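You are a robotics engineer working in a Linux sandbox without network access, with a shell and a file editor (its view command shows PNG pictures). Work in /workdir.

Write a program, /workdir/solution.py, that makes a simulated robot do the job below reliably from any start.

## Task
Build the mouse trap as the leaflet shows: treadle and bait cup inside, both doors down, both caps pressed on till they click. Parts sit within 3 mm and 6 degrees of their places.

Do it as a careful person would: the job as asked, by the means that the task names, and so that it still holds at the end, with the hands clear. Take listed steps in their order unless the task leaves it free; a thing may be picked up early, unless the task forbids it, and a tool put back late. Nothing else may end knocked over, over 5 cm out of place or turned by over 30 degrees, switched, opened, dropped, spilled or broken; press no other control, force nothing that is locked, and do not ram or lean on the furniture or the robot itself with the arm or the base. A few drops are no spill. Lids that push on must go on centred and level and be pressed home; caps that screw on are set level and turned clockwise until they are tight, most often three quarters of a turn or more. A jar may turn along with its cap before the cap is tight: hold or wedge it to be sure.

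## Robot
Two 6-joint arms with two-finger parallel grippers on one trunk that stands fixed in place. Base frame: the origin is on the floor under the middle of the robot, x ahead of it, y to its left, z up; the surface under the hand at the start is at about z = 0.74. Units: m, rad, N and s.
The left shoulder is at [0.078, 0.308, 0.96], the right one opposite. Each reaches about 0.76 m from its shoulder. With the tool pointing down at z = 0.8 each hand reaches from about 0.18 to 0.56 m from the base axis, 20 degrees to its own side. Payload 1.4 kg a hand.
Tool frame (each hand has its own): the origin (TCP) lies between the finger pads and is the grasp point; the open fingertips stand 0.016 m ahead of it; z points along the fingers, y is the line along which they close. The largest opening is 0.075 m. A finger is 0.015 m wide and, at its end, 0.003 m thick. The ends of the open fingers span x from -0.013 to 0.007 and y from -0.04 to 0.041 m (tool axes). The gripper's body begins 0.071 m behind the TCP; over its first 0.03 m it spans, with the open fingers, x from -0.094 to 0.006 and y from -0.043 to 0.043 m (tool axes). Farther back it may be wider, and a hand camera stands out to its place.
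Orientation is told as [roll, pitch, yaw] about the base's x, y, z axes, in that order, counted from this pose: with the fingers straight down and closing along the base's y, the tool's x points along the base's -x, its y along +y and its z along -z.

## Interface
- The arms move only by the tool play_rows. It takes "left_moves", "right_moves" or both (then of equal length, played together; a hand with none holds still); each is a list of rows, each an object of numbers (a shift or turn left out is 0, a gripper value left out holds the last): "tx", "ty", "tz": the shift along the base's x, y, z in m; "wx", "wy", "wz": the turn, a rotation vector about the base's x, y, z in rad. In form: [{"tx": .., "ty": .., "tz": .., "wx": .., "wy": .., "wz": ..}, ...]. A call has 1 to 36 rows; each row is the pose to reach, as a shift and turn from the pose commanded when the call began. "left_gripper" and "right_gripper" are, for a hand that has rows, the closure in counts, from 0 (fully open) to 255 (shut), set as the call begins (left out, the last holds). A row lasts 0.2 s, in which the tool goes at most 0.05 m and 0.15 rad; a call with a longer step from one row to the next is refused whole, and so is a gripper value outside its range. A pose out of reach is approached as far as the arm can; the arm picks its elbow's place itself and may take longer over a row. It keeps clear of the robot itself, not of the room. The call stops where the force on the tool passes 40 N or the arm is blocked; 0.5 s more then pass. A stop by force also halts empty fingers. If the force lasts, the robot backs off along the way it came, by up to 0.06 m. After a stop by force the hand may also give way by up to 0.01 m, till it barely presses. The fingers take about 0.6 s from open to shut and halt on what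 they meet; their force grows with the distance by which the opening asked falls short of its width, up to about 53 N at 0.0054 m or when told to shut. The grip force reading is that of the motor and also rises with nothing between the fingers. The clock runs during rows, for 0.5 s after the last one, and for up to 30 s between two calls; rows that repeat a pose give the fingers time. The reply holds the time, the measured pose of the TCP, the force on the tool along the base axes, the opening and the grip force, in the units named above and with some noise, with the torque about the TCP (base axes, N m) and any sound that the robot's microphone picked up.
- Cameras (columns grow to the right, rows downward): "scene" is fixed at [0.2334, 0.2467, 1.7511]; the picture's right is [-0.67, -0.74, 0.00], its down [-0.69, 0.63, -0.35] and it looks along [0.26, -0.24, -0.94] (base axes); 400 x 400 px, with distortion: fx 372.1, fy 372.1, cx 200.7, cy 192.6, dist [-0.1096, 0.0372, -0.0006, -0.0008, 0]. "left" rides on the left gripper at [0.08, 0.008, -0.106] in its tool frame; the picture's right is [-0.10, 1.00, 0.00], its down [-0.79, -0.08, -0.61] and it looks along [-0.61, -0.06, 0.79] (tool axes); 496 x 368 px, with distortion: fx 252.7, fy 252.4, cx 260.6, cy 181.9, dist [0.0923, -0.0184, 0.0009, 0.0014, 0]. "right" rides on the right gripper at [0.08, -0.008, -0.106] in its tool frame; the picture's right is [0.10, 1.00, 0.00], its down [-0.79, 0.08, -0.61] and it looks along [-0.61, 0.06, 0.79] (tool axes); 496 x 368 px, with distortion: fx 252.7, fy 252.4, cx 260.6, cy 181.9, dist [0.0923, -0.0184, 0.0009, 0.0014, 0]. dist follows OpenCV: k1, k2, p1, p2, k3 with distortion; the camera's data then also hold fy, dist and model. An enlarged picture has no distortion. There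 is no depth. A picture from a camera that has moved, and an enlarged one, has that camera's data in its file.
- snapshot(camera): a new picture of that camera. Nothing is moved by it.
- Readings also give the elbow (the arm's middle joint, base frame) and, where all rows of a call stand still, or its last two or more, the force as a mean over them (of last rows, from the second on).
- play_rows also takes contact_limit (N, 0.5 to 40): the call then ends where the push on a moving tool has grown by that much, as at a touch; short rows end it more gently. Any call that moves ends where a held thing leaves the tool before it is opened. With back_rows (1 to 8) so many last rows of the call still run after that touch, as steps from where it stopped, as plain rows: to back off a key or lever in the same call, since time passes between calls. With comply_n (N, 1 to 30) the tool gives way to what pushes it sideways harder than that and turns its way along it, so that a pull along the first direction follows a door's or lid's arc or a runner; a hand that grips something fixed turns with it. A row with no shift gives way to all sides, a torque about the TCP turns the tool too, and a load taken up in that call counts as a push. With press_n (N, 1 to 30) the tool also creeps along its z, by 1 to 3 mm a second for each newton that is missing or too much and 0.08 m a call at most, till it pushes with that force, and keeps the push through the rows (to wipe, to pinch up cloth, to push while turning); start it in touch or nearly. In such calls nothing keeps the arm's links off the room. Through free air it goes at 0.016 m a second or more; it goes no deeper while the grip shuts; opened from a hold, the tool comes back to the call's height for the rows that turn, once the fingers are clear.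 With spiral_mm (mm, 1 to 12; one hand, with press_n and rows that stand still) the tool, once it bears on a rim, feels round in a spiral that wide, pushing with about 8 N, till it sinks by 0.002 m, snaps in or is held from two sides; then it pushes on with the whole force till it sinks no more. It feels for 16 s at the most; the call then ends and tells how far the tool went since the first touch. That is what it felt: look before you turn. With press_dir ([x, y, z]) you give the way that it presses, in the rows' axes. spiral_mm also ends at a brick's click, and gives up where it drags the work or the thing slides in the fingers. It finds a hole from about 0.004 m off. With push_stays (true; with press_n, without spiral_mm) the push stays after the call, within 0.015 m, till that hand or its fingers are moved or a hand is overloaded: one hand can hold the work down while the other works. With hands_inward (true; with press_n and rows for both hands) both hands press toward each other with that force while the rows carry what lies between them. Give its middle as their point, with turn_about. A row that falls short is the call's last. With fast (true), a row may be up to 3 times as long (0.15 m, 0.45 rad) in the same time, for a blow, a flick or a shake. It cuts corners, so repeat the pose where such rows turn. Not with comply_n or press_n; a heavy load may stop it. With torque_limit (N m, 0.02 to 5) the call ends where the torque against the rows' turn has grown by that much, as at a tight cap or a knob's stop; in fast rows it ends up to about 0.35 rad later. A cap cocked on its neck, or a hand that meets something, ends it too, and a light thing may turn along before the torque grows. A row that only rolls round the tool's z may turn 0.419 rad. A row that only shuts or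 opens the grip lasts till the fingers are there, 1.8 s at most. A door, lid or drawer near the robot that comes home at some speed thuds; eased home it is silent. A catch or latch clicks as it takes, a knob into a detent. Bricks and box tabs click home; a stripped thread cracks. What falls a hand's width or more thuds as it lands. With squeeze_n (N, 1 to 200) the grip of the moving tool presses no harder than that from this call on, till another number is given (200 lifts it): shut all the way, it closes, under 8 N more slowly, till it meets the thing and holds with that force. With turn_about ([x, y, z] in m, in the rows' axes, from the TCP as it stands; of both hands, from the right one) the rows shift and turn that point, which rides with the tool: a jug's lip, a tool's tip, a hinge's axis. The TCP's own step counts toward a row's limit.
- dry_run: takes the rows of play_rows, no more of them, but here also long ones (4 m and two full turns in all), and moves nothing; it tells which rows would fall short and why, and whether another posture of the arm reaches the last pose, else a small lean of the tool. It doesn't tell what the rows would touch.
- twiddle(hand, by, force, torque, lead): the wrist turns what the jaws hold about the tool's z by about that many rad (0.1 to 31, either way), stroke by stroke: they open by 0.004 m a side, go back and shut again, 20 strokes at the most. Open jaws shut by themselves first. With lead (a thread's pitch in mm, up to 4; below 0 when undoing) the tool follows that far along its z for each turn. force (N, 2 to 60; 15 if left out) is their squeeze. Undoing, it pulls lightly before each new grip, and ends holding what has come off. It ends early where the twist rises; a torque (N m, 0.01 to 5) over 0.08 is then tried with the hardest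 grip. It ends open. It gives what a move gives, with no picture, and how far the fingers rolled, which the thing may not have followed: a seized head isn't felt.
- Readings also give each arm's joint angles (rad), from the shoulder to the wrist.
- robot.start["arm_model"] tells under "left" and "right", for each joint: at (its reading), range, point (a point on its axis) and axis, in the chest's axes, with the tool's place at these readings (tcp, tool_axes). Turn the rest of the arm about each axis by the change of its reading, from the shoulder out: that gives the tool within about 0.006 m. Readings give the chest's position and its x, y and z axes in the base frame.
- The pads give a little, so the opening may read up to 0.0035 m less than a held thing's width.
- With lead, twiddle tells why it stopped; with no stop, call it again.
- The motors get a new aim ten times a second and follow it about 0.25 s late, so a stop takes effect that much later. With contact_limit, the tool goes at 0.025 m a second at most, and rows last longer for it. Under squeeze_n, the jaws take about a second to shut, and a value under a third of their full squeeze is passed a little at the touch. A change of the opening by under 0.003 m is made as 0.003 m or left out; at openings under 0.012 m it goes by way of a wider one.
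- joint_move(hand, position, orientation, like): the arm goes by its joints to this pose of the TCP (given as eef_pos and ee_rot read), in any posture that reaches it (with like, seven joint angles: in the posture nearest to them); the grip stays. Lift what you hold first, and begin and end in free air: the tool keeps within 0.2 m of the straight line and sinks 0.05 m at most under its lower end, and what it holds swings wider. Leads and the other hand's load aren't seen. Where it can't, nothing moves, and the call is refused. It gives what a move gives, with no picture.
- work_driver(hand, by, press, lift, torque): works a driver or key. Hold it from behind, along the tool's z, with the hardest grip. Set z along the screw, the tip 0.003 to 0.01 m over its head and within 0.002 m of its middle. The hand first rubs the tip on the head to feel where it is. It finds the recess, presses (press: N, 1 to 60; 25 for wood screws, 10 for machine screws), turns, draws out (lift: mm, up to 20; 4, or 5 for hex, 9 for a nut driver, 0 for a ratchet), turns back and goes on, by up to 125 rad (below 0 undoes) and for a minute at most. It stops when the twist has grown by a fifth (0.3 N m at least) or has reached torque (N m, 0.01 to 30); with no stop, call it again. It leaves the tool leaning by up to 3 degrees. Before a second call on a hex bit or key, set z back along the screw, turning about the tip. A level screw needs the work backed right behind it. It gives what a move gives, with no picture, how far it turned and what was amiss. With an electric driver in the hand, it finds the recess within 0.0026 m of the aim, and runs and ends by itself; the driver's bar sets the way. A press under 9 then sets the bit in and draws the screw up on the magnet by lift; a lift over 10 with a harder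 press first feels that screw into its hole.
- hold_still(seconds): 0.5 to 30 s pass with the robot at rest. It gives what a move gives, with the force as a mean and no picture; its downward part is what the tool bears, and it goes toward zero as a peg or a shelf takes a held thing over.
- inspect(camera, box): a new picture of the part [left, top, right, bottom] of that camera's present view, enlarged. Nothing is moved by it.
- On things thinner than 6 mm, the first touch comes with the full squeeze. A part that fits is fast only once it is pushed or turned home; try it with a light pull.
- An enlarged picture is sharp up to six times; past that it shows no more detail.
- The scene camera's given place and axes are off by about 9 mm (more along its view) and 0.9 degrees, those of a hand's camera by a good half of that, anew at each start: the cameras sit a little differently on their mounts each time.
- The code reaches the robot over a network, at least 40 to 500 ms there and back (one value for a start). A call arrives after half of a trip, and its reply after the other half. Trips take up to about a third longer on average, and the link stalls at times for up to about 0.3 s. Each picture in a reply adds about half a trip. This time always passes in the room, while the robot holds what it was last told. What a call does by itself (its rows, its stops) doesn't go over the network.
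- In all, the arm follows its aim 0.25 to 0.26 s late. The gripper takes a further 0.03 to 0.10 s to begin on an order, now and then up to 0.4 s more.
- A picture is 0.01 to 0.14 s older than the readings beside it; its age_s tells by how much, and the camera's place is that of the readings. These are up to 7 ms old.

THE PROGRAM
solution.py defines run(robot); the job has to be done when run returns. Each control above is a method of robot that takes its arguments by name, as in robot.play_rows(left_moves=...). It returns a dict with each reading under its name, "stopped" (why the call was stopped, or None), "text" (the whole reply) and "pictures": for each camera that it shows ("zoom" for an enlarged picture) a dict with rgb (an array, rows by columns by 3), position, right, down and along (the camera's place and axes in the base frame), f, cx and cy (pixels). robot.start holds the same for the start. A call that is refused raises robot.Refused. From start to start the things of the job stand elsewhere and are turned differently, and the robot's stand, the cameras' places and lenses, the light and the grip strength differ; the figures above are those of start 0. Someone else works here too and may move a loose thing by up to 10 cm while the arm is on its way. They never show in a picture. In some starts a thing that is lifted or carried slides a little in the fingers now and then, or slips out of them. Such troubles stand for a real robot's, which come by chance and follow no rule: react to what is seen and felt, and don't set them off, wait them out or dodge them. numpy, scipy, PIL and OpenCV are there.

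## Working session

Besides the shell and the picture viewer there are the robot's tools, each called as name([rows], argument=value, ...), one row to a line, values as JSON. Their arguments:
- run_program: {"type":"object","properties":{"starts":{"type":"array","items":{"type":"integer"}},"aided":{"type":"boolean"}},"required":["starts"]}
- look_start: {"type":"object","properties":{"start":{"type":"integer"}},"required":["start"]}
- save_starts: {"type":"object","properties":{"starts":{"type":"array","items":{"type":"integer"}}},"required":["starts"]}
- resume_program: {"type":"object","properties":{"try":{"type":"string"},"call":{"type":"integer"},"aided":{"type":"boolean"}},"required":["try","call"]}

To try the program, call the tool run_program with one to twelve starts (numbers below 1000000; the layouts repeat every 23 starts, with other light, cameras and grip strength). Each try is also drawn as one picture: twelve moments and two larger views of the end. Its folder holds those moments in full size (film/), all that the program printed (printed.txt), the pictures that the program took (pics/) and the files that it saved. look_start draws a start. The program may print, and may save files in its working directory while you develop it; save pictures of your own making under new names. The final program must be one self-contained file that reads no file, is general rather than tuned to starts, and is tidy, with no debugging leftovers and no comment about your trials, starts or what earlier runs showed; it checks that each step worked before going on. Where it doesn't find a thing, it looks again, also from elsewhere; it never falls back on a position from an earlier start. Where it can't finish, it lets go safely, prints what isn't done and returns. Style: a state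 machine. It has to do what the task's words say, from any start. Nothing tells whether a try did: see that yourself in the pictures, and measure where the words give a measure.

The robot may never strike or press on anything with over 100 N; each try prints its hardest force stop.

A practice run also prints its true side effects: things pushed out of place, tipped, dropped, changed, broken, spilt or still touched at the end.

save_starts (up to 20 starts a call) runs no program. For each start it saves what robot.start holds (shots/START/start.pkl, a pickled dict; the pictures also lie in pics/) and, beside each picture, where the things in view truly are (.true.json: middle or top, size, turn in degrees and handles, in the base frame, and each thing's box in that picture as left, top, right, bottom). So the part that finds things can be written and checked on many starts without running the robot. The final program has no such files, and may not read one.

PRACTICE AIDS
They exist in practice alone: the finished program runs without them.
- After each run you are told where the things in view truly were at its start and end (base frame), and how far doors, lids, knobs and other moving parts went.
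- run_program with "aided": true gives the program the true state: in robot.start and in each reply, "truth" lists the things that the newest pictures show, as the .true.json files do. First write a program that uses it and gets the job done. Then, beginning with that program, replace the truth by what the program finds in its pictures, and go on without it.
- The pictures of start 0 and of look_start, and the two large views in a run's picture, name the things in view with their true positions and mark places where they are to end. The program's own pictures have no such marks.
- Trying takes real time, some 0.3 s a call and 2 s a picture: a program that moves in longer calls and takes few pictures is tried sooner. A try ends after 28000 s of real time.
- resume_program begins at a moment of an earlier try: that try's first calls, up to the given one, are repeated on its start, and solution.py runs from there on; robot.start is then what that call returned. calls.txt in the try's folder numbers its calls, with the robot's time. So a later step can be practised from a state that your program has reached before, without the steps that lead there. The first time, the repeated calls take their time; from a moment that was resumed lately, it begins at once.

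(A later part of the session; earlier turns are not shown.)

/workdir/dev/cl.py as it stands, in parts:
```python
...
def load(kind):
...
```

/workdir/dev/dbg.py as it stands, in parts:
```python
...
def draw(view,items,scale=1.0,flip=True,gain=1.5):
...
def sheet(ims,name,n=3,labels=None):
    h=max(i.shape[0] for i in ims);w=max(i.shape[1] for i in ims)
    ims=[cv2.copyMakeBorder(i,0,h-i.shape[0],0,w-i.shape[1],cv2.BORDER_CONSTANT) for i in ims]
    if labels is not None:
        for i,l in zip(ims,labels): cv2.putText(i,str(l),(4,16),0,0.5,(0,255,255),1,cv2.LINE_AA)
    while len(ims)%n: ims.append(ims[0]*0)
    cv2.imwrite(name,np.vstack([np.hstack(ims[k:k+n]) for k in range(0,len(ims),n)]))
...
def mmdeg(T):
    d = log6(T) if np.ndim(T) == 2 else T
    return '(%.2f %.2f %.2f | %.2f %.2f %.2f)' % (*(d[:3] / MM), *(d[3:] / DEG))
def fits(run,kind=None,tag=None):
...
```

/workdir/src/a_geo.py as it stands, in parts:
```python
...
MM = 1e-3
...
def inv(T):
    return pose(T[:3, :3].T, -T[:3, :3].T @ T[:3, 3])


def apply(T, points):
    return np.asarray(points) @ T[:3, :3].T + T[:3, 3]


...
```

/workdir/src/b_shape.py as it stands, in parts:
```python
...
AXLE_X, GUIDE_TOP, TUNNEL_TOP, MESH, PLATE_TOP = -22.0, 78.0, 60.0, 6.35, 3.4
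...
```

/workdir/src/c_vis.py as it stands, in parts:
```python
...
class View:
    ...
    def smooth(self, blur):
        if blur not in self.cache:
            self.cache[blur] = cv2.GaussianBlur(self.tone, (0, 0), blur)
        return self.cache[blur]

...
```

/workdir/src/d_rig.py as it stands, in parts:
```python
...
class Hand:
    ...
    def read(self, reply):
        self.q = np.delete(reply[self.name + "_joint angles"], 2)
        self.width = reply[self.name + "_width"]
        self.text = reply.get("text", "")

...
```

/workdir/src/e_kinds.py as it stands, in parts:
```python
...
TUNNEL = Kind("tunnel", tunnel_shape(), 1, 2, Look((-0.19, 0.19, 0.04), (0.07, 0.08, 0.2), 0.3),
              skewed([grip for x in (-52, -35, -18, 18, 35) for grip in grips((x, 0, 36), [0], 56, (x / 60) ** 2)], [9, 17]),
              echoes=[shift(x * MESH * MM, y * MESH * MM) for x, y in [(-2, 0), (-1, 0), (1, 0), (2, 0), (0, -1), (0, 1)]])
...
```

```bash
cd /workdir; cat src/j_job.py; cat dev/lib.py dev/hook.py dev/trace.py dev/build.sh
```

```text
# ---------------------------------------------------------------- the state machine

MOST_TROUBLES, MOST_PLANS = 14, 50
# Where a part is tried, in mm away from the camera and aside, each time that it has caught on something.
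PROBES = [(0, 0), (0, 0), (1.2, 0), (-1.2, 0), (0, 0), (0, 1), (0, -1), (2.4, 0), (-2.4, 0), (0, 0)]
HEADINGS = {"left": (0, 0.5, 1.0), "right": (0, 0.5)}


def resting(heading):
    return np.r_[heading, REST[1:]]


def offset(shape, A, B):
    """How far the lower corners of a shape lie apart at two poses: sideways at most, and in height on average."""
    foot = shape.hull[shape.hull[:, 2] < shape.low[2] + 3 * MM]
    if np.ptp(foot, axis=0).max() < 0.03:
        foot = foot.mean(0, keepdims=True)
    d = apply(A, foot) - apply(B, foot)
    return np.linalg.norm(d[:, :2], axis=1).max(), d[:, 2].mean()


class Job:
    """Each state is a method that returns the next state. A state that cannot go on raises Trouble."""

    def __init__(self, robot):
        self.robot, self.world = robot, World()
        self.calibration = Calibration(View(robot.start["pictures"]["scene"]).T)
        self.hands = [Hand(robot, name, self.calibration) for name in SIDE]
        self.eyes = Eyes(robot, self.world, self.hands, self.calibration)
        self.planner = Planner(self.world, self.hands)
        self.pick = self.place = self.goal = None
        self.troubles = self.jams = self.plans = 0

    def run(self):
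        state = self.locate
        while state:
            try:
                state = state()
            except (Trouble, self.robot.Refused) as trouble:
                print(f"{state.__name__}: {trouble}")
                self.troubles += 1
                state = self.recover if self.troubles <= MOST_TROUBLES else self.give_up

    # ------------------------------------------------------------ moves that several states share

    def other(self, hand):
        return self.hands[hand is self.hands[0]]

    def travel(self, hand, goal):
        way = self.world.route(hand, goal, self.other(hand))
        if way is None:
            raise Trouble("there is no clear way")
        hand.travel(way, 0.025 if hand.load else 0.04)

    def park(self, hand, heading=None):
        """Draws the arm in, turned to that heading or else as far outward as the walls allow."""
        for heading in (-0.7, -0.35, 0) if heading is None else (heading,):
            if not self.world.board or not self.world.in_way(hand.name, resting(heading), BARE_HAND, margin=0.04):
                break
        if np.abs(hand.joints() - resting(heading)).max() < 0.12:
            return
        if self.world.board:
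            self.travel(hand, resting(heading))
        else:
            hand.travel([resting(heading)], 0.04)

    def scene_views(self):
        """Views of the scene camera, the arms standing each time where they hide least of what is not yet seen."""
        eye = self.calibration.scene()[:3, 3]
        x, y = np.mgrid[0.2:0.72:0.03, -0.5:0.55:0.03].reshape(2, -1)
        rays = unit(np.c_[x, y, np.full(len(x), TABLE_Z)] - eye)
        for _ in range(3):
            unseen = np.zeros(len(rays), bool)
            for hand in sorted(self.hands, key=lambda hand: -np.abs(hand.joints() - REST)[1:].sum()):
                centres = balls(hand.name, np.array([resting(heading) for heading in HEADINGS[hand.name]]))
                hidden = (np.linalg.norm(np.cross(centres[:, :, None] - eye, rays), axis=-1) < RADII[:, None] + 0.03).any(1)
                best = np.argmin(hidden.sum(1))
                self.park(hand, HEADINGS[hand.name][best])
                unseen |= hidden[best]
            yield self.eyes.scene_view()
            rays = rays[unseen]

    def hand_views(self):
        """Views of the hands' cameras over all of the table."""
        for hand in self.hands:
            self.park(self.other(hand))
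            for x, y in (0.35, 0.12), (0.6, 0.12), (0.55, 0.4), (0.28, 0.45):
                patch = np.array([(x + dx, y * SIDE[hand.name] + dy, TABLE_Z) for dx in (-0.1, 0.1) for dy in (-0.15, 0.15)])
                for q in self.planner.viewpoints(hand, patch, 1, self.other(hand)):
                    self.travel(hand, q)
                    yield self.eyes.hand_view(hand)

    def sight_goal(self, free=True):
        """Measures the held thing and the board, and from them where the thing has to go."""
        hand = self.place.hand
        seen = self.eyes.measure_board(hand, [hand.picture(), self.eyes.measure_held(hand)], learn=free)
        if seen is None:
            raise Trouble("the board is not seen")
        hand.reckon(seen @ self.place.local @ inv(self.goal), free)
        self.goal = seen @ self.place.local

    def off_goal(self):
        hand = self.place.hand
        return offset(hand.load.shape, hand.tool() @ hand.hold, self.goal)

    # ------------------------------------------------------------ getting to know the table

    def locate(self):
        for view, camera in self.scene_views():
            self.eyes.find_bench(view, camera)
            if self.world.board and self.world.of(LEAFLET):
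                return self.calibrate
        raise Trouble("the board or the leaflet is not found")

    def calibrate(self):
        board = self.world.board
        for hand in self.hands:
            self.park(self.other(hand))
            for k, width in enumerate((OPEN, 0.05, 0.025)):
                hand.grip(width)
                self.eyes.measure_fingers(hand, 3 if k else 50)
            good = 0
            for q in self.planner.viewpoints(hand, apply(board.T, board.shape.corners[0]), 9, self.other(hand)):
                self.travel(hand, q)
                view = hand.picture(apply(board.T, board.shape.hull), 20 if good > 1 else 60)
                good += self.eyes.measure_board(hand, [view], 0.1) is not None
                if good == 5:
                    break
            if good < 3:
                raise Trouble("the hand's camera does not find the board")
        self.world.table.start_anew()
        views = self.scene_views()
        view, camera = next(views)
        self.eyes.find_bench(view, camera)
        self.eyes.take_stock(view, camera)
        return self.survey

    def survey(self):
        for views in self.scene_views(), self.hand_views():
            while self.world.missing() and (lookout := next(views, None)):
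                self.eyes.take_stock(*lookout)
        if self.world.missing():
            self.world.ghosts = []
            raise Trouble("not found: " + ", ".join(kind.name for kind in self.world.missing()))
        return self.plan

    # ------------------------------------------------------------ moving one thing

    def plan(self):
        if not self.world.open_seats():
            return self.review
        if self.world.missing():
            return self.survey
        self.plans += 1
        move = self.plans < MOST_PLANS and self.planner.next_move()
        if not move:
            raise Trouble(f"no way to fetch the {self.world.open_seats()[0].kind.name}")
        self.pick, self.place = move
        return self.approach

    def approach(self):
        pick, hand, thing = self.pick, self.pick.hand, self.pick.thing
        self.world.move(thing, pick.T)
        self.park(self.other(hand))
        hand.grip(pick.opening)
        self.travel(hand, pick.way[-1])
        if thing is self.world.board:
            if self.eyes.measure_board(hand, [hand.picture()], 0.1) is None:
                raise Trouble("the board is not seen")
        elif not self.eyes.find_again(hand, thing):
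            self.world.forget(thing)
            return self.survey
        distance, angle = gap(thing.T, pick.T)
        if distance > 8 * MM or angle > 10 * DEG or self.world.missing():
            return self.plan
        return self.grasp

    def grasp(self):
        pick, hand, thing = self.pick, self.pick.hand, self.pick.thing
        above, goal, via = shift(z=pick.rise), thing.T @ pick.grip.G, pick.upper[::-1]
        for _ in range(4):
            hand.settle(above @ goal, via)
            seen, via = self.eyes.measure_loose(hand, thing), []
            if seen is None or gap(thing.T, pick.T)[1] > 20 * DEG:
                return self.withdraw
            hand.reckon(seen @ pick.grip.G @ inv(goal))
            goal = seen @ pick.grip.G
            if gap(hand.tool(), above @ goal)[0] < 2 * MM:
                break
        if hand.descend(goal) > 3 * MM:
            raise Trouble(f"the fingers do not get down to the {thing.kind.name}")
        hand.grip(0, thing.kind.squeeze)
        if not -4.5 * MM < hand.width - pick.grip.width < 2.5 * MM:
            raise Trouble(f"the fingers do not hold the {thing.kind.name} as they should")
        slip = log6(inv(hand.tool() @ PAD) @ goal @ PAD) * [1, 0, 1, 0, 1, 0]
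        hand.take(thing, PAD @ exp6(slip) @ inv(PAD) @ inv(pick.grip.after.G))
        return self.lift

    def withdraw(self):
        self.pick.hand.travel(self.pick.upper, 0.02)
        return self.plan

    def lift(self):
        pick, hand = self.pick, self.pick.hand
        hand.rise(pick.rise, pick.upper)
        self.eyes.measure_held(hand)
        return self.carry

    def carry(self):
        place, hand = self.place, self.place.hand
        self.travel(hand, place.way[-1])
        self.jams = 0
        if not place.seat:
            return self.set_down
        if self.eyes.measure_board(hand, [hand.picture()], 0.1) is None:
            raise Trouble("the board is not seen")
        self.eyes.measure_held(hand)
        self.goal = self.world.board.T @ place.local
        hand.settle(shift(z=place.rise - 0.005) @ self.goal @ inv(hand.hold), place.upper[::-1])
        self.sight_goal()
        return self.line_up

    def set_down(self):
        place, hand = self.place, self.place.hand
        self.eyes.measure_held(hand)
        hand.settle(shift(z=place.rise) @ place.T @ inv(hand.hold), place.upper[::-1])
        hand.reckon(np.eye(4))
        self.eyes.measure_held(hand)
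        hand.descend(shift(z=-15 * MM) @ place.T @ inv(hand.hold))
        return self.release

    def line_up(self):
        place, hand = self.place, self.place.hand
        for _ in range(5):
            hand.settle(shift(z=place.seat.gate) @ self.goal @ inv(hand.hold))
            self.sight_goal()
            if hand.looks >= 3 and self.off_goal()[0] < 1.5 * MM:
                break
        return self.insert

    def insert(self):
        place, hand = self.place, self.place.hand
        away = unit((self.goal - hand.camera())[:3, 3] * [1, 1, 0])
        farther, aside = np.array(PROBES[self.jams]) * MM
        hand.descend(shift(*(farther * away + aside * np.cross(Z, away) - 3 * MM * Z)) @ self.goal @ inv(hand.hold))
        self.sight_goal(free=False)
        height = self.off_goal()[1]
        if place.seat.kind is CAP and height < 7 * MM:
            return self.press
        if height < 2.5 * MM:
            return self.release
        self.jams += 1
        if self.jams == len(PROBES):
            raise Trouble(f"the {place.seat.kind.name} does not go into its place")
        hand.rise((self.goal @ inv(hand.hold) - hand.aimed())[2, 3] + place.seat.gate + 3 * MM)
        hand.trust(hand.hold, 0.6, 0.5)
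        self.calibration.loosen_board(MM)
        return self.line_up

    def press(self):
        hand = self.place.hand
        for force in (12, 20, 30):
            hand.press(force)
            clicked = "click" in hand.text
            self.sight_goal(free=False)
            if clicked:
                break
        return self.release

    def release(self):
        place, hand, thing = self.place, self.place.hand, self.place.thing
        hand.relax()
        thing.T = levelled(thing.kind, hand.tool() @ hand.hold)
        hand.load = None
        hand.grip(place.opening)
        if place.seat:
            hand.rise(0.03)
            return self.check
        hand.rise(place.rise, place.upper)
        if thing is self.world.board:
            self.planner.board_moves += 1
            self.calibration.set_board(thing.T, 4 * MM)
            self.eyes.measure_board(hand, [hand.picture()], 0.03)
        else:
            self.eyes.find_again(hand, thing)
        return self.plan

    def check(self):
        place, hand, thing, world = self.place, self.place.hand, self.place.thing, self.world
        world.forget(thing)
        self.calibration.loosen_board(0.3 * MM)
        local = self.eyes.measure_built(hand, thing.kind, place.local, world.board.shape)
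        hand.rise(place.rise - 0.03, place.upper)
        if local is None:
            raise Trouble(f"the {thing.kind.name} is not seen in its place")
        middle = shift(*thing.shape.points.mean(0))
        distance, angle = gap(local @ middle, place.local @ middle)
        if distance > 3 * MM or angle > 5 * DEG:
            raise Trouble(f"the {thing.kind.name} does not sit in its place")
        world.build_in(thing, place.seat, place.local)
        return self.plan

    # ------------------------------------------------------------ ending

    def review(self):
        for hand in self.hands:
            self.park(hand)
        print("The trap is built.")

    def recover(self):
        return self.give_up

    def give_up(self):
        print("Not built in:", ", ".join(seat.kind.name for seat in self.world.open_seats()))


def run(robot):
    Job(robot).run()
import os
os.environ["OMP_NUM_THREADS"]=os.environ["OPENBLAS_NUM_THREADS"]="1"
import glob
for _f in sorted(glob.glob('/workdir/src/*.py'))+['/workdir/dev/dbg.py']: exec(compile(open(_f).read(),_f,'exec'))

# ======================================================== development hook (not part of the final program)
import pickle as _pk, os as _os, time as _tm, traceback as _tb
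np.set_printoptions(precision=4, suppress=True, linewidth=200)
class _Rec:
    def __init__(s, robot):
        s._r = robot; s.start = robot.start; s.Refused = robot.Refused; s.n = 0; s.truth = robot.start.get('truth')
        s.f = open('log.pks', 'wb'); s._put('start', {}, robot.start)
    def _put(s, name, k, r):
        if isinstance(r, dict):
            r = dict(r); r['pictures'] = {c: {**p, 'rgb': cv2.imencode('.png', p['rgb'], [cv2.IMWRITE_PNG_COMPRESSION, 1])[1].tobytes()} for c, p in r.get('pictures', {}).items()}
        _pk.dump((name, k, r), s.f); s.f.flush()
    def __getattr__(s, name):
        def call(**k):
            s.n += 1; _G['n'] = s.n
            try: r = getattr(s._r, name)(**k)
            except s.Refused as e:
                s._put(name, k, 'refused: ' + str(e)); note('REFUSED', name, e); raise
            s._put(name, k, r)
            if r.get('truth'): s.truth = r['truth']
            if 'time' in r: _G['t'] = r['time']
            if r.get('stopped'): note('STOP', r['stopped'][:110])
            extra = {a: b for a, b in r.items() if not a.startswith(('left_', 'right_', 'chest', 'stop', 'time', 'text', 'pictures', 'truth')) and 'times; it has' not in a and 'joints allow' not in a and a != 'taken'}
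            if extra: note('EXTRA', str(extra)[:300])
            return r
        return call
_G = {'n': 0, 't': 0, 'f': None, 'k': 0}
def note(*a):
    if _G['f'] is None: _G['f'] = open('notes.txt', 'w')
    print('[%d %.0fs]' % (_G['n'], _G['t']), *a, file=_G['f'], flush=True)
def mmdeg(T):
    d = log6(T) if np.ndim(T) == 2 else T
    return '(%.2f %.2f %.2f | %.2f %.2f %.2f)' % (*(d[:3] / MM), *(d[3:] / DEG))
_run = run
def run(robot):
    t0 = _tm.process_time()
    try: _run(robot if isinstance(robot, _Rec) or type(robot).__name__ == "Replay" else _Rec(robot))
    except Exception:
        note(_tb.format_exc()); print(_tb.format_exc()[-600:])
    print('calls', _G['n'], 'cpu %.0f' % (_tm.process_time() - t0))

# ---- tracing
import functools as _ft
_G['shots'] = []; _G['truth'] = {}
def _draw(view, shape, T, screens, T0=None):
    im = np.ascontiguousarray(np.clip(view.rgb[:, :, ::-1] * 1.4, 0, 255).astype(np.uint8))
    i, X_, uv, n, _ = outline(view, shape, T, screens)
    for p, m in zip(uv, n):
        t = np.array([-m[1], m[0]]) * 0.7
        cv2.line(im, tuple(np.rint((p - t) * 16).astype(int).tolist()), tuple(np.rint((p + t) * 16).astype(int).tolist()), (255, 0, 255), 1, cv2.LINE_AA, 4)
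    return np.ascontiguousarray(im[::-1, ::-1])
_fit = fit
def fit(views, shape, T, prior, screens=(), widths=(4, 2.5, 1.5, 1), mean=None):
    m = _fit(views, shape, T, prior, screens, widths, mean)
    m.dbg = (views, shape, screens, T if mean is None else mean); _G['last'] = m
    return m
_best = best_of
def best_of(ms):
    m = _best(ms); _G['last'] = m; _G['all'] = ms
    return m
def _shot(tag):
    m = _G.get('last')
    if m is None: return ''
    views, shape, screens, mean = m.dbg
    _os.makedirs('ov', exist_ok=True); _G['k'] += 1
    im = _draw(views[0], shape, m.T, screens)
    cv2.putText(im, '%d c%d %s q%.2f' % (_G['k'], _G['n'], tag, m.quality), (4, 16), 0, 0.5, (0, 255, 255), 1, cv2.LINE_AA)
    cv2.imwrite('ov/%03d.jpg' % _G['k'], im, [cv2.IMWRITE_JPEG_QUALITY, 88])
    sd = np.sqrt(np.diag(np.linalg.inv(m.information)))
    return '#%d q%.2f n%d d%s sd(%.1f %.1f %.1f|%.1f %.1f %.1f)' % (_G['k'], m.quality, m.count, mmdeg(inv(mean) @ m.T), *(sd[:3] / MM), *(sd[3:] / DEG))
def _wrap(cls, name, after):
    f = getattr(cls, name)
    @_ft.wraps(f)
    def g(self, *a, **k):
        r = f(self, *a, **k); after(self, r, *a, **k); return r
    setattr(cls, name, g)
def _truth(job_robot, kind, T):
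    c = [t for t in (job_robot.truth or []) if t['name'].split()[-1] == kind.name]
    if not c: return ''
    p = apply(T, kind.shape.middle)
    t = min(c, key=lambda t: np.hypot(*(p[:2] - t['centre'][:2]))); f = 360 / kind.folds
    return ' truth%s yaw%.0f' % (np.round((p - t['centre']) / MM, 1), (yaw_of(T) / DEG - t['yaw'] + f / 2) % f - f / 2)
_wrap(Eyes, 'measure_fingers', lambda s, r, h, reach: note(' fingers', _shot('fingers')))
_wrap(Eyes, 'measure_board', lambda s, r, h, *a, **k: note(' board', _shot('board'), 'chi%.0f' % getattr(_G['last'], 'chi', -1), 'FAIL' if r is None else _truth(s.robot, BOARD, r)))
_wrap(Eyes, 'measure_loose', lambda s, r, h, th: th.kind is BOARD or note(' loose', _shot('loose'), 'FAIL' if r is None else _truth(s.robot, th.kind, r)))
_wrap(Eyes, 'measure_held', lambda s, r, h: note(' held', _shot('held'), 'w%.1f' % (h.width / MM), _truth(s.robot, h.load.kind, h.tool() @ h.hold)))
_wrap(Eyes, 'measure_built', lambda s, r, h, kind, local, rest: note(' built', _shot('built'), 'FAIL' if r is None else mmdeg(inv(local) @ r)))
_wrap(Eyes, 'take_stock', lambda s, r, *a: note(' stock', [t.kind.name + _truth(s.robot, t.kind, t.T) for t in s.world.of(*PARTS)], 'missing', [k.name for k in s.world.missing()]))
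_wrap(World, 'forget', lambda s, r, th: note(' forget', th.kind.name))
_wrap(Hand, 'settle', lambda s, r, T, via=(): note(' settle', mmdeg(np.r_[s.tool()[:3, 3] - T[:3, 3], log6(inv(T) @ s.tool())[3:]]), 'looks', s.looks))
_wrap(Hand, 'descend', lambda s, r, T: note(' descend %.1f' % (r / MM), mmdeg(np.r_[s.tool()[:3, 3] - T[:3, 3], log6(inv(T) @ s.tool())[3:]]), 'lags', _G['lags'][-8:], 'F', s.force))
_wrap(Hand, 'press', lambda s, r, f: note(' press', f, s.text[:400].replace('\n', ' | ')))
_G['lags'] = []
_wrap(Hand, 'play', lambda s, r, *a, **k: _G['lags'].append(round(float(s.tool()[2, 3] - s.aimed()[2, 3]) / MM, 1)))
_wrap(Hand, 'grip', lambda s, r, w, *a: note(' grip %.1f -> %.1f' % (w / MM, s.width / MM)))
_rd = Hand.read
def _read(s, reply):
    _rd(s, reply); s.force = reply.get(s.name + '_ft_force')
Hand.read = _read
_wrap(Job, 'sight_goal', lambda s, r, **k: note('  off', mmdeg(inv(s.goal) @ s.place.hand.tool() @ s.place.hand.hold), 'side %.2f up %.2f' % tuple(np.array(s.off_goal()) / MM), 'F', s.place.hand.force))
def _mv(s, r):
    if r: note('MOVE', r[0].thing.kind.name, r[0].hand.name, 'lean %.0f' % (np.arccos(-r[0].grip.G[2, 2]) / DEG), 'w%.0f' % (r[0].grip.width / MM), 'cost %.1f %.1f' % (r[0].cost, r[1].cost), r[0].T[:2, 3], '->', 'seat' if r[1].seat else r[1].T[:2, 3])
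_wrap(Planner, 'next_move', _mv)
def _state(name):
    f = getattr(Job, name)
    @_ft.wraps(f)
    def g(self):
        note(name.upper(), 'cpu %.0f' % _tm.process_time())
        try: return f(self)
        except Trouble as t: note('TROUBLE', t); raise
    setattr(Job, name, g)
import re as _re, inspect as _ins
for _n, _f in list(vars(Job).items()):
    if callable(_f) and _f.__code__.co_argcount == 1 and not hasattr(_f, '__wrapped__') and _n not in ('run', 'off_goal') and not _ins.isgeneratorfunction(_f): _state(_n)
#!/bin/bash
# build.sh final | dev | <experiment file>
cd /workdir
case "$1" in
 final) cat src/*.py > solution.py;;
 dev) cat src/*.py dev/hook.py dev/trace.py > solution.py;;
 *) cat src/*.py "$1" dev/hook.py > solution.py;;
esac
python -c "import ast;ast.parse(open('solution.py').read())" && wc -l solution.py
```

```bash
cd /workdir; cat dev/rp.py dev/dbg.py dev/pm.py dev/ed.py dev/ov.py dev/n.sh; ls runs | tail -30; ls runs/018_start50; du -sh runs; df -h . | tail -1
```

```text
"""replay: python dev/rp.py RUN  -> RUN/fits.pkl with the inputs of every traced fit"""
import os,sys,pickle,glob
os.environ["OMP_NUM_THREADS"]=os.environ["OPENBLAS_NUM_THREADS"]="1"
_run_dir=sorted(glob.glob('/workdir/runs/*'+sys.argv[1]))[-1]
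os.makedirs('/tmp/rp',exist_ok=True);os.chdir('/tmp/rp')
exec(compile(open(_run_dir+'/solution.py').read(),_run_dir+'/solution.py','exec'))
def _records():
    f=open(_run_dir+'/log.pks','rb')
    while True:
        try: name,k,r=pickle.load(f)
        except Exception: return
        if isinstance(r,dict):
            for p in r.get('pictures',{}).values(): p['rgb']=cv2.imdecode(np.frombuffer(p['rgb'],np.uint8),1)
        yield name,k,r
class _End(BaseException): pass
class Replay:
    class Refused(Exception): pass
    def __init__(s): s.it=_records();s.start=next(s.it)[2];s.truth=s.start.get('truth')
    def __getattr__(s,name):
        def call(**k):
            rec=next(s.it,None)
            if rec is None or rec[0]!=name or _G['n']>=_last: raise _End
            _G['n']+=1;r=rec[2]
            if isinstance(r,str): raise s.Refused(r)
            if r.get('truth'): s.truth=r['truth']
            if 'time' in r: _G['t']=r['time']
            return r
        return call
_last=int(sys.argv[2]) if len(sys.argv)>2 else 1e9
_out=[];_shot0=_shot;_job=[]
_init=Job.__init__
def _i(s,r): _job.append(s);_init(s,r)
Job.__init__=_i
def _shot(tag):
    r=_shot0(tag);m=_G.get('last');j=_job[0]
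    if m is not None and tag in('held','loose','built'):
        views,shape,screens,mean=m.dbg;h=j.pick.hand
        kind=[k.name for k in PARTS if k.shape is shape]
        def ref(s):
            for k in PARTS+(BOARD,RACK,LEAFLET):
                if k.shape is s: return k.name
            return ('built',[(seat.kind.name,T) for seat,T in j.world.built.items()]) if hasattr(s,'points') else ('gripper',h.width)
        v=views[0]
        _out.append(dict(k=_G['k'],n=_G['n'],tag=tag,kind=kind[0] if kind else '',png=cv2.imencode('.png',v.rgb)[1].tobytes(),f=v.f,centre=v.centre,T=m.T,mean=mean,camera=h.camera(),mount=h.mount(),screens=[(ref(s),T,g) for s,T,g in screens],q=m.quality,run=_run_dir))
    return r
try: run(Replay())
except _End: print('ended at',_G['n'])
pickle.dump(_out,open(_run_dir+'/fits.pkl','wb'));print(len(_out))
import pickle,glob,sys,os,time
np.set_printoptions(precision=4,suppress=True,linewidth=170)
def draw(view,items,scale=1.0,flip=True,gain=1.5):
    im=cv2.resize(np.clip(view.rgb[:,:,::-1]*float(gain),0,255).astype(np.uint8),None,fx=scale,fy=scale,interpolation=cv2.INTER_CUBIC)
    for k,it in enumerate(items):
        shape,T=it[:2];others=it[2] if len(it)>2 else ()
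        i,X,uv,n,rim=outline(view,shape,T,others)
        for p,m in zip((uv+0.5)*scale-0.5,n):
            t=np.array([-m[1],m[0]])*1.0
            cv2.line(im,tuple(np.rint((p-t)*16).astype(int).tolist()),tuple(np.rint((p+t)*16).astype(int).tolist()),[(255,0,255),(255,255,0),(0,0,255),(0,255,255)][k%4],1,cv2.LINE_AA,4)
    return np.ascontiguousarray(im[::-1,::-1]) if flip else im
def sheet(ims,name,n=3,labels=None):
    h=max(i.shape[0] for i in ims);w=max(i.shape[1] for i in ims)
    ims=[cv2.copyMakeBorder(i,0,h-i.shape[0],0,w-i.shape[1],cv2.BORDER_CONSTANT) for i in ims]
    if labels is not None:
        for i,l in zip(ims,labels): cv2.putText(i,str(l),(4,16),0,0.5,(0,255,255),1,cv2.LINE_AA)
    while len(ims)%n: ims.append(ims[0]*0)
    cv2.imwrite(name,np.vstack([np.hstack(ims[k:k+n]) for k in range(0,len(ims),n)]))
def truepose(t):
    n=t['name'].split()[-1]
    return flat(t['centre'][0],t['centre'][1],0.754 if n=='board' else 0.746 if n=='door' else 0.74,np.radians(t['yaw']))
def records(run):
    f=open(os.path.join(run if run.startswith('/') else '/workdir/runs/'+run,'log.pks'),'rb')
    while True:
        try: name,k,r=pickle.load(f)
        except Exception: return
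        if isinstance(r,dict):
            for p in r.get('pictures',{}).values(): p['rgb']=cv2.imdecode(np.frombuffer(p['rgb'],np.uint8),1)
        yield name,k,r
def mmdeg(T):
    d = log6(T) if np.ndim(T) == 2 else T
    return '(%.2f %.2f %.2f | %.2f %.2f %.2f)' % (*(d[:3] / MM), *(d[3:] / DEG))
def fits(run,kind=None,tag=None):
    K={k.name:k for k in PARTS+(BOARD,LEAFLET,RACK)};out=[];cache={}
    for f in sorted(glob.glob('/workdir/runs/*'+run+'/fits.pkl')):
      for d in pickle.load(open(f,'rb')):
        if kind and d['kind']!=kind or tag and d['tag'] not in tag: continue
        d['view']=View(dict(rgb=cv2.imdecode(np.frombuffer(d['png'],np.uint8),1),f=d['f'],cx=d['centre'][0]+.5,cy=d['centre'][1]+.5,right=X,down=Y,along=Z,position=X));d['views']=[d['view']]
        def sh(r):
            if isinstance(r,str): return K[r].shape
            if r[0]=='gripper': return gripper_shape(r[1],False)
            key=(f,len(r[1]))
            if key not in cache: cache[key]=joined([(BOARD.shape,np.eye(4))]+[(K[n].shape,T) for n,T in r[1]])
            return cache[key]
        d['screens']=[(sh(r),T,g) for r,T,g in d['screens']];out.append(d)
    return out
"""post mortem: exec(open('dev/pm.py').read()); job=replay('017_start48', last_call, current_source=False)"""
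import os,sys,pickle,glob
os.environ["OMP_NUM_THREADS"]=os.environ["OPENBLAS_NUM_THREADS"]="1"
class _End(BaseException): pass
def replay(run,last=1e9,stop_at_trouble=0):
    """runs the run's own program on its log; afterwards the module's names are global here"""
    d=sorted(glob.glob('/workdir/runs/*'+run))[-1];G=globals()
    os.makedirs('/tmp/rp',exist_ok=True);os.chdir('/tmp/rp')
    exec(compile(open(d+'/solution.py').read(),d+'/solution.py','exec'),G)
    exec(compile(open('/workdir/dev/dbg.py').read(),'dbg','exec'),G)
    class Replay:
        class Refused(Exception): pass
        def __init__(s): s.it=records(d);s.start=next(s.it)[2];s.truth=s.start.get('truth')
        def __getattr__(s,name):
            def call(**k):
                rec=next(s.it,None)
                if rec is None or rec[0]!=name or _G['n']>=last: raise _End
                _G['n']+=1;r=rec[2]
                if isinstance(r,str): raise s.Refused(r)
                if r.get('truth'): s.truth=r['truth']
                if 'time' in r: _G['t']=r['time']
                return r
            return call
    job=Job(Replay());rec=Job.recover;n=[0]
    def stop(s):
        n[0]+=1
        if n[0]==stop_at_trouble: raise _End
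        return rec(s)
    stop.__name__='recover';Job.recover=stop
    try: job.run()
    except _End: pass
    return job
def sub(f,a,b,n=1):
    f=f if '/' in f else [x for x in __import__('glob').glob('/workdir/src/*.py') if x.split('/')[-1].startswith(f)][0]
    s=open(f).read()
    assert s.count(a)>=1,(f,a)
    assert n==0 or s.count(a)==1,('many',f,a)
    open(f,'w').write(s.replace(a,b))
def between(f,a,b,new):
    f=f if '/' in f else [x for x in __import__('glob').glob('/workdir/src/*.py') if x.split('/')[-1].startswith(f)][0]
    s=open(f).read();i=s.index(a);j=s.index(b,i) if b else len(s)
    open(f,'w').write(s[:i]+new+s[j:])
import sys,cv2,glob,numpy as np
run=glob.glob('/workdir/runs/*'+sys.argv[1])[-1] if not sys.argv[1][0]=='/' else sys.argv[1]
run=sorted(glob.glob('/workdir/runs/*'+sys.argv[1]))[-1] if not sys.argv[1][0]=='/' else sys.argv[1]
ks=[]
for a in sys.argv[2:]:
    ks+=list(range(int(a.split('-')[0]),int(a.split('-')[-1])+1))
ims=[cv2.imread(f'{run}/ov/{k:03d}.jpg') for k in ks];ims=[cv2.resize(i,(496,369)) for i in ims if i is not None]
n=3 if len(ims)>4 else 2
if len(ims)<=2: ims=[cv2.resize(i,None,fx=1.5,fy=1.5,interpolation=cv2.INTER_CUBIC) for i in ims];n=len(ims)
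while len(ims)%n: ims.append(ims[0]*0)
cv2.imwrite('/workdir/dev/o.png',np.vstack([np.hstack(ims[k:k+n]) for k in range(0,len(ims),n)]))
#!/bin/bash
# n.sh RUN N : the last N notes
f=$(ls -d /workdir/runs/*$1 | tail -1)
tail -n ${2:-20} $f/notes.txt | sed -E 's/ sd\([^)]*\)//; s/ cpu [0-9]+//' | cut -c1-${3:-170}
010_start41
010_start42
010_start43
010_start44
010_start45
011_start23
011_start33
012_start23
012_start33
013_start23
013_start28
013_start33
013_start37
014_start23
014_start33
015_start33
016_start23
016_start33
017_start33
017_start46
017_start47
017_start48
018_start33
018_start47
018_start48
018_start49
018_start50
018_start51
018_start52
018_start53
calls.txt
film
film.png
fits.pkl
log.pks
notes.txt
ov
pics
printed.txt
solution.py
2.9G	runs
/dev/vda        252G  4.8G   77G   6% /
```

```bash
cd /workdir; cat > dev/t8.py <<'E'
exec(open('/workdir/dev/lib.py').read())
D=fits('','tunnel','loose')
ims=[];lab=[]
for n,d in enumerate(D):
    print(n,d['run'][-11:],d['k'],'q%.2f'%d['q'],mmdeg(inv(d['mean'])@d['T']))
    ims.append(cv2.resize(draw(d['view'],[(TUNNEL.shape,d['T'],d['screens'])]),(496,369)));lab.append('%d %s q%.2f'%(n,d['run'][-11:],d['q']))
pickle.dump((ims,lab),open('/tmp/ims.pkl','wb'))
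E
python dev/t8.py
```

```text
0 014_start33 123 q0.62 (1.26 -0.26 -0.67 | 0.14 -0.13 -0.17)
1 014_start33 124 q0.64 (3.16 0.09 -1.35 | -0.21 0.19 0.06)
2 014_start33 125 q0.68 (0.50 -0.56 -1.65 | -0.39 0.09 -0.02)
3 014_start33 126 q0.64 (-0.20 0.34 -1.49 | -0.21 0.23 -0.05)
4 017_start47 105 q0.60 (-0.09 -1.62 0.16 | -1.50 0.01 -0.37)
5 017_start47 106 q0.53 (-0.96 0.96 0.61 | 0.83 0.29 0.11)
6 017_start47 107 q0.52 (2.74 -0.16 1.14 | -0.15 -0.03 -0.26)
7 018_start33 82 q0.85 (0.26 -0.10 -0.05 | -0.10 -0.14 -0.01)
8 018_start33 83 q0.57 (0.90 -0.05 0.24 | -0.02 -0.63 -0.11)
9 018_start33 84 q0.57 (0.20 0.07 -0.54 | 0.05 0.48 -0.02)
10 018_start47 108 q0.60 (1.12 0.15 -1.00 | -0.13 -0.29 0.08)
11 018_start47 109 q0.53 (-1.00 1.05 0.63 | 0.93 0.30 0.03)
12 018_start47 110 q0.51 (-1.11 1.66 0.59 | 1.45 0.34 0.08)
13 018_start48 99 q0.57 (-1.61 -0.18 -0.78 | -0.19 1.09 0.12)
14 018_start48 100 q0.58 (-1.11 0.39 0.10 | 0.37 0.18 -0.07)
15 018_start48 101 q0.60 (0.72 -0.19 -0.49 | 0.13 0.46 -0.32)
16 018_start48 102 q0.62 (1.20 0.00 -0.33 | 0.28 0.38 -0.03)
17 018_start49 92 q0.56 (-0.13 -0.17 0.27 | -0.19 0.06 0.06)
18 018_start49 93 q0.54 (-3.51 0.08 -2.35 | -0.11 2.94 0.29)
19 018_start49 94 q0.52 (-3.43 0.28 -2.41 | -0.01 2.88 0.44)
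20 018_start50 90 q0.88 (0.00 0.09 0.02 | 0.10 -0.07 0.01)
21 018_start50 91 q0.67 (-0.53 0.13 -0.37 | 0.01 0.47 0.14)
22 018_start50 92 q0.20 (-0.59 1.15 -1.02 | -0.21 -0.18 -0.18)
23 018_start51 93 q0.65 (0.77 -0.20 -0.44 | -0.18 -0.08 0.11)
24 018_start51 94 q0.59 (-4.13 0.15 -1.00 | -0.01 2.49 0.25)
25 018_start51 95 q0.55 (5.82 -0.14 -0.67 | -0.18 -0.94 0.06)
26 018_start52 100 q0.59 (0.41 -0.14 -0.34 | -0.14 0.00 -0.07)
27 018_start52 101 q0.24 (0.55 0.11 0.40 | -0.30 0.57 -0.58)
28 018_start52 102 q0.57 (1.12 -0.27 -1.40 | 0.19 0.03 -0.25)
29 018_start52 103 q0.58 (-0.62 -0.36 -0.01 | -0.38 0.53 -0.06)
30 018_start52 104 q0.60 (-0.81 -0.30 -0.00 | -0.30 0.55 -0.03)
31 018_start53 97 q0.56 (0.11 0.19 -0.08 | 0.20 0.04 -0.04)
32 018_start53 98 q0.57 (-0.21 -0.34 -2.54 | -0.05 2.24 -0.24)
33 018_start53 99 q0.55 (5.97 -0.14 -0.76 | -0.26 -0.91 -0.07)
34 018_start53 100 q0.56 (-0.82 -0.16 -2.51 | -0.06 1.82 -0.12)
```

```bash
cd /workdir; cat > dev/sh.py <<'E'
import sys,pickle
exec(open('/workdir/dev/dbg.py').read().replace('np.set_printoptions','import numpy as np,cv2;np.set_printoptions'))
ims,lab=pickle.load(open('/tmp/ims.pkl','rb'))
ks=[k for a in sys.argv[1:] for k in range(int(a.split('-')[0]),int(a.split('-')[-1])+1)]
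sheet([ims[k] for k in ks],'/workdir/dev/o.png',3 if len(ks)>4 else 2,[lab[k] for k in ks])
E
python dev/sh.py 4 5 13 14 17 18 20 21 24
```

```text
(no output)
```

View /workdir/dev/o.png

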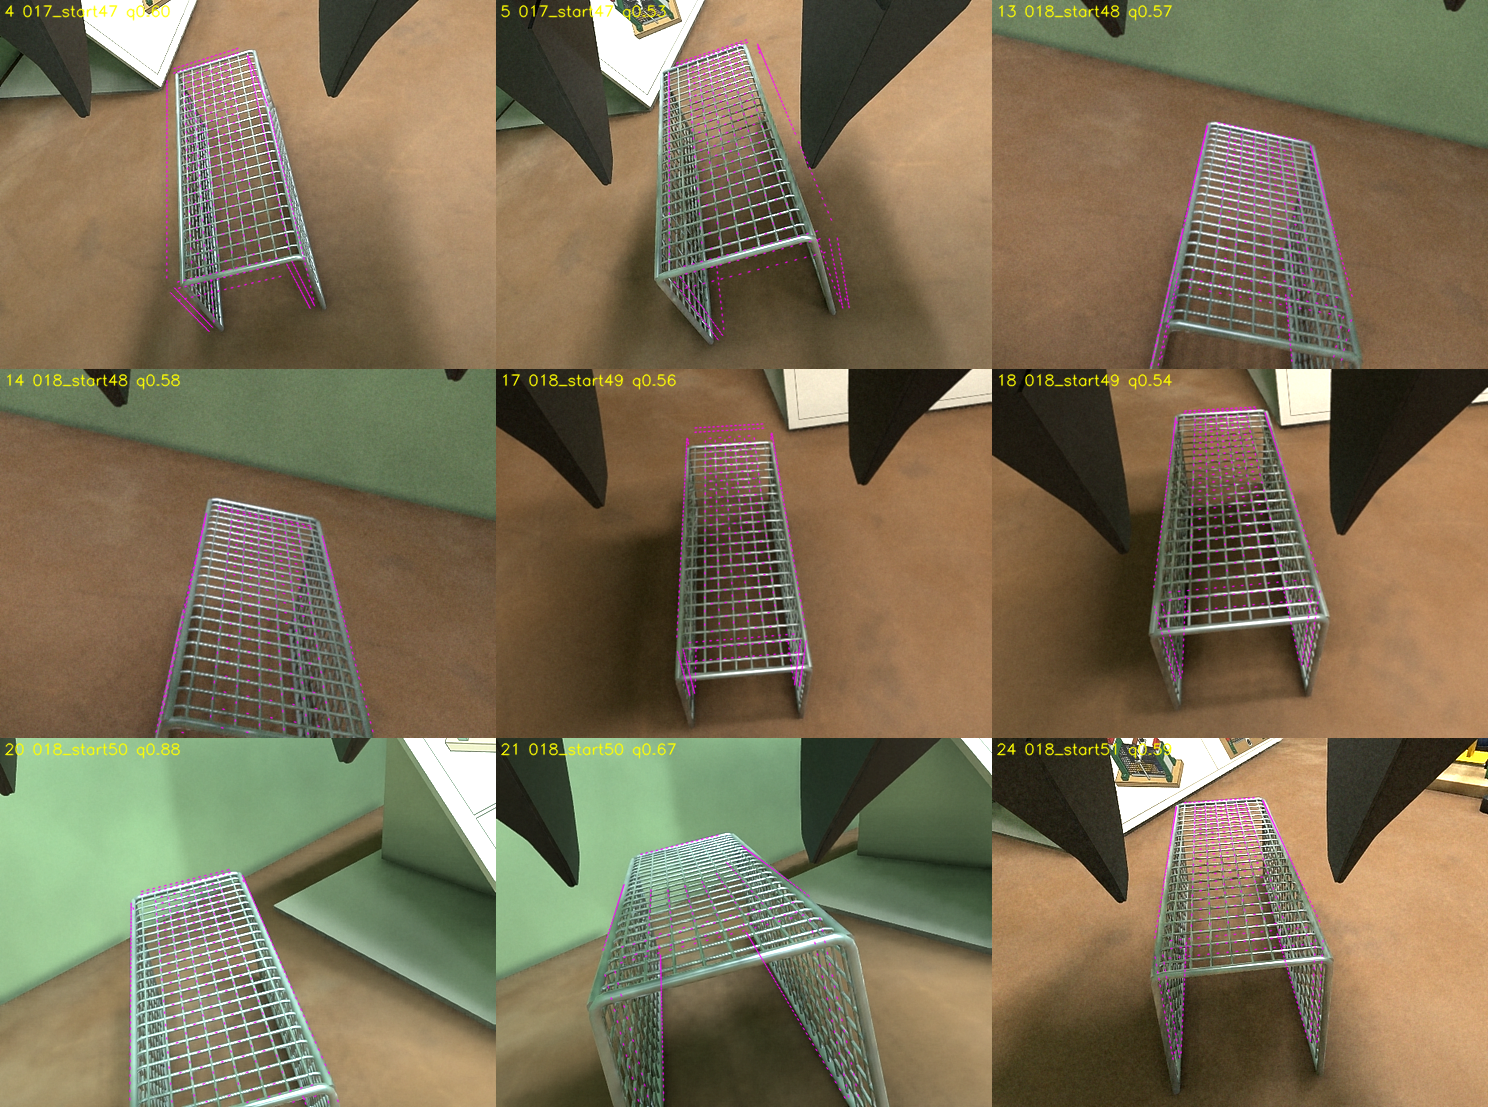

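```bash
cd /workdir; cat > dev/t9.py <<'E'
exec(open('/workdir/dev/lib.py').read())
D=fits('','tunnel',('loose','held'))
def meshed(view,cell):
    gx,gy=(cv2.Sobel(view.smooth(0.8),-1,1-k,k)/8 for k in (0,1))
    g=np.sqrt((gx*gx+gy*gy).sum(2))
    noise=np.percentile(g,25)
    e=np.clip((g-3*noise)/(0.1+noise),0,1).astype(np.float32)
    k=cv2.getStructuringElement(cv2.MORPH_ELLIPSE,(int(cell)|1,)*2)
    e=cv2.morphologyEx(cv2.morphologyEx(e,cv2.MORPH_CLOSE,k),cv2.MORPH_OPEN,k)
    return e,noise
ims=[];lab=[]
for n,d in enumerate(D):
    v=d['view'];z=apply(d['mean'],TUNNEL.shape.hull)[:,2]
    cell=MESH*MM*v.f/max(np.percentile(z,15),0.08)
    e,noise=meshed(v,cell*1.1)
    print(n,d['run'][-11:],d['tag'],d['k'],'q%.2f'%d['q'],'cell %.1f noise %.3f'%(cell,noise),v.size)
    im=np.clip(v.rgb[:,:,::-1]*1.3,0,255).astype(np.uint8);im[...,2]=np.maximum(im[...,2]*0.6,e*255)
    ims.append(cv2.resize(np.ascontiguousarray(im[::-1,::-1]),(496,369)));lab.append('%d %s q%.2f'%(n,d['run'][-11:],d['q']))
pickle.dump((ims,lab),open('/tmp/ims.pkl','wb'))
E
python dev/t9.py | awk '{print $1,$2,$3,$4,$5,$7,$9}' | column -c 200
```

```text
bash: column: command not found
```

```bash
cd /workdir; python dev/t9.py | awk '{printf "%s %s %s %s %s c%s n%s | ", $1,substr($2,1,3) substr($2,10),$3,$4,$5,$7,$9} NR%4==0{print ""}'
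```

```text
0 01433 loose 123 q0.62 c24.5 n0.056 | 1 01433 loose 124 q0.64 c30.9 n0.068 | 2 01433 loose 125 q0.68 c31.8 n0.069 | 3 01433 loose 126 q0.64 c31.1 n0.069 | 
4 01433 held 127 q0.55 c25.6 n0.061 | 5 01433 held 129 q0.57 c25.8 n0.066 | 6 01433 held 130 q0.58 c25.7 n0.065 | 7 01433 held 132 q0.57 c25.7 n0.066 | 
8 01433 held 134 q0.56 c25.8 n0.065 | 9 01433 held 136 q0.57 c25.7 n0.065 | 10 01433 held 138 q0.59 c25.8 n0.067 | 11 01433 held 140 q0.56 c25.7 n0.064 | 
12 01433 held 142 q0.49 c25.7 n0.068 | 13 01433 held 144 q0.54 c26.2 n0.068 | 14 01433 held 146 q0.49 c26.1 n0.069 | 15 01433 held 148 q0.56 c26.0 n0.066 | 
16 01433 held 150 q0.54 c26.0 n0.065 | 17 01433 held 152 q0.51 c25.9 n0.067 | 18 01433 held 154 q0.53 c26.0 n0.065 | 19 01433 held 156 q0.57 c26.1 n0.063 | 
20 01433 held 158 q0.51 c26.1 n0.066 | 21 01433 held 160 q0.54 c26.0 n0.063 | 22 01433 held 162 q0.59 c26.0 n0.065 | 23 01433 held 164 q0.57 c26.1 n0.066 | 
24 01433 held 166 q0.58 c26.1 n0.065 | 25 01433 held 168 q0.69 c26.1 n0.074 | 26 01747 loose 105 q0.60 c14.9 n0.053 | 27 01747 loose 106 q0.53 c19.7 n0.059 | 
28 01747 loose 107 q0.52 c20.4 n0.061 | 29 01747 held 108 q0.56 c19.0 n0.061 | 30 01747 held 110 q0.71 c19.6 n0.066 | 31 01747 held 111 q0.69 c19.4 n0.066 | 
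32 01747 held 113 q0.71 c19.4 n0.066 | 33 01747 held 115 q0.71 c19.4 n0.066 | 34 01747 held 117 q0.72 c19.4 n0.067 | 35 01747 held 119 q0.68 c19.4 n0.064 | 
36 01833 loose 82 q0.85 c25.6 n0.056 | 37 01833 loose 83 q0.57 c32.6 n0.068 | 38 01833 loose 84 q0.57 c29.0 n0.068 | 39 01833 held 85 q0.63 c25.9 n0.063 | 
40 01833 held 87 q0.66 c25.7 n0.065 | 41 01833 held 88 q0.61 c25.7 n0.066 | 42 01833 held 90 q0.67 c25.7 n0.065 | 43 01833 held 92 q0.66 c25.7 n0.065 | 
44 01833 held 94 q0.70 c25.7 n0.072 | 45 01833 held 96 q0.66 c25.8 n0.066 | 46 01833 held 98 q0.66 c26.3 n0.064 | 47 01833 held 100 q0.69 c26.3 n0.064 | 
48 01833 held 102 q0.69 c26.3 n0.065 | 49 01833 held 104 q0.76 c26.3 n0.073 | 50 01847 loose 108 q0.60 c14.3 n0.053 | 51 01847 loose 109 q0.53 c19.7 n0.061 | 
52 01847 loose 110 q0.51 c19.7 n0.061 | 53 01848 loose 99 q0.57 c21.3 n0.072 | 54 01848 loose 100 q0.58 c26.5 n0.074 | 55 01848 loose 101 q0.60 c30.5 n0.087 | 
56 01848 loose 102 q0.62 c27.3 n0.086 | 57 01849 loose 92 q0.56 c14.9 n0.057 | 58 01849 loose 93 q0.54 c19.2 n0.059 | 59 01849 loose 94 q0.52 c19.2 n0.059 | 
60 01849 held 95 q0.67 c21.4 n0.061 | 61 01849 held 97 q0.66 c21.5 n0.069 | 62 01849 held 98 q0.68 c21.5 n0.069 | 63 01849 held 100 q0.66 c21.4 n0.069 | 
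64 01849 held 102 q0.67 c21.4 n0.069 | 65 01849 held 104 q0.68 c21.4 n0.064 | 66 01850 loose 90 q0.88 c24.2 n0.032 | 67 01850 loose 91 q0.67 c25.6 n0.040 | 
68 01850 loose 92 q0.20 c24.3 n0.040 | 69 01851 loose 93 q0.65 c16.1 n0.074 | 70 01851 loose 94 q0.59 c19.3 n0.085 | 71 01851 loose 95 q0.55 c22.9 n0.087 | 
72 01851 held 96 q0.75 c22.0 n0.085 | 73 01851 held 98 q0.67 c21.8 n0.094 | 74 01851 held 99 q0.68 c22.1 n0.094 | 75 01851 held 101 q0.68 c22.0 n0.092 | 
76 01851 held 103 q0.67 c22.0 n0.096 | 77 01851 held 105 q0.66 c22.0 n0.089 | 78 01852 loose 100 q0.59 c14.5 n0.071 | 79 01852 loose 101 q0.24 c17.6 n0.076 | 
80 01852 loose 102 q0.57 c14.7 n0.073 | 81 01852 loose 103 q0.58 c14.5 n0.073 | 82 01852 loose 104 q0.60 c18.0 n0.077 | 83 01852 held 105 q0.63 c19.2 n0.079 | 
84 01852 held 107 q0.57 c19.4 n0.092 | 85 01852 held 108 q0.67 c18.5 n0.093 | 86 01852 held 110 q0.72 c19.3 n0.091 | 87 01852 held 112 q0.71 c19.3 n0.093 | 
88 01852 held 114 q0.76 c19.3 n0.085 | 89 01853 loose 97 q0.56 c14.9 n0.042 | 90 01853 loose 98 q0.57 c19.5 n0.047 | 91 01853 loose 99 q0.55 c22.0 n0.047 | 
92 01853 loose 100 q0.56 c19.1 n0.046 | 93 01853 held 101 q0.73 c20.4 n0.046 | 94 01853 held 103 q0.69 c20.5 n0.056 | 95 01853 held 104 q0.74 c20.5 n0.056 | 
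96 01853 held 106 q0.72 c20.6 n0.057 | 97 01853 held 108 q0.70 c20.5 n0.056 | 98 01853 held 110 q0.64 c20.5 n0.058 | 
```

```bash
cd /workdir; python dev/sh.py 1 27 53 58 67 70 29 39 83
```

```text
(no output)
```

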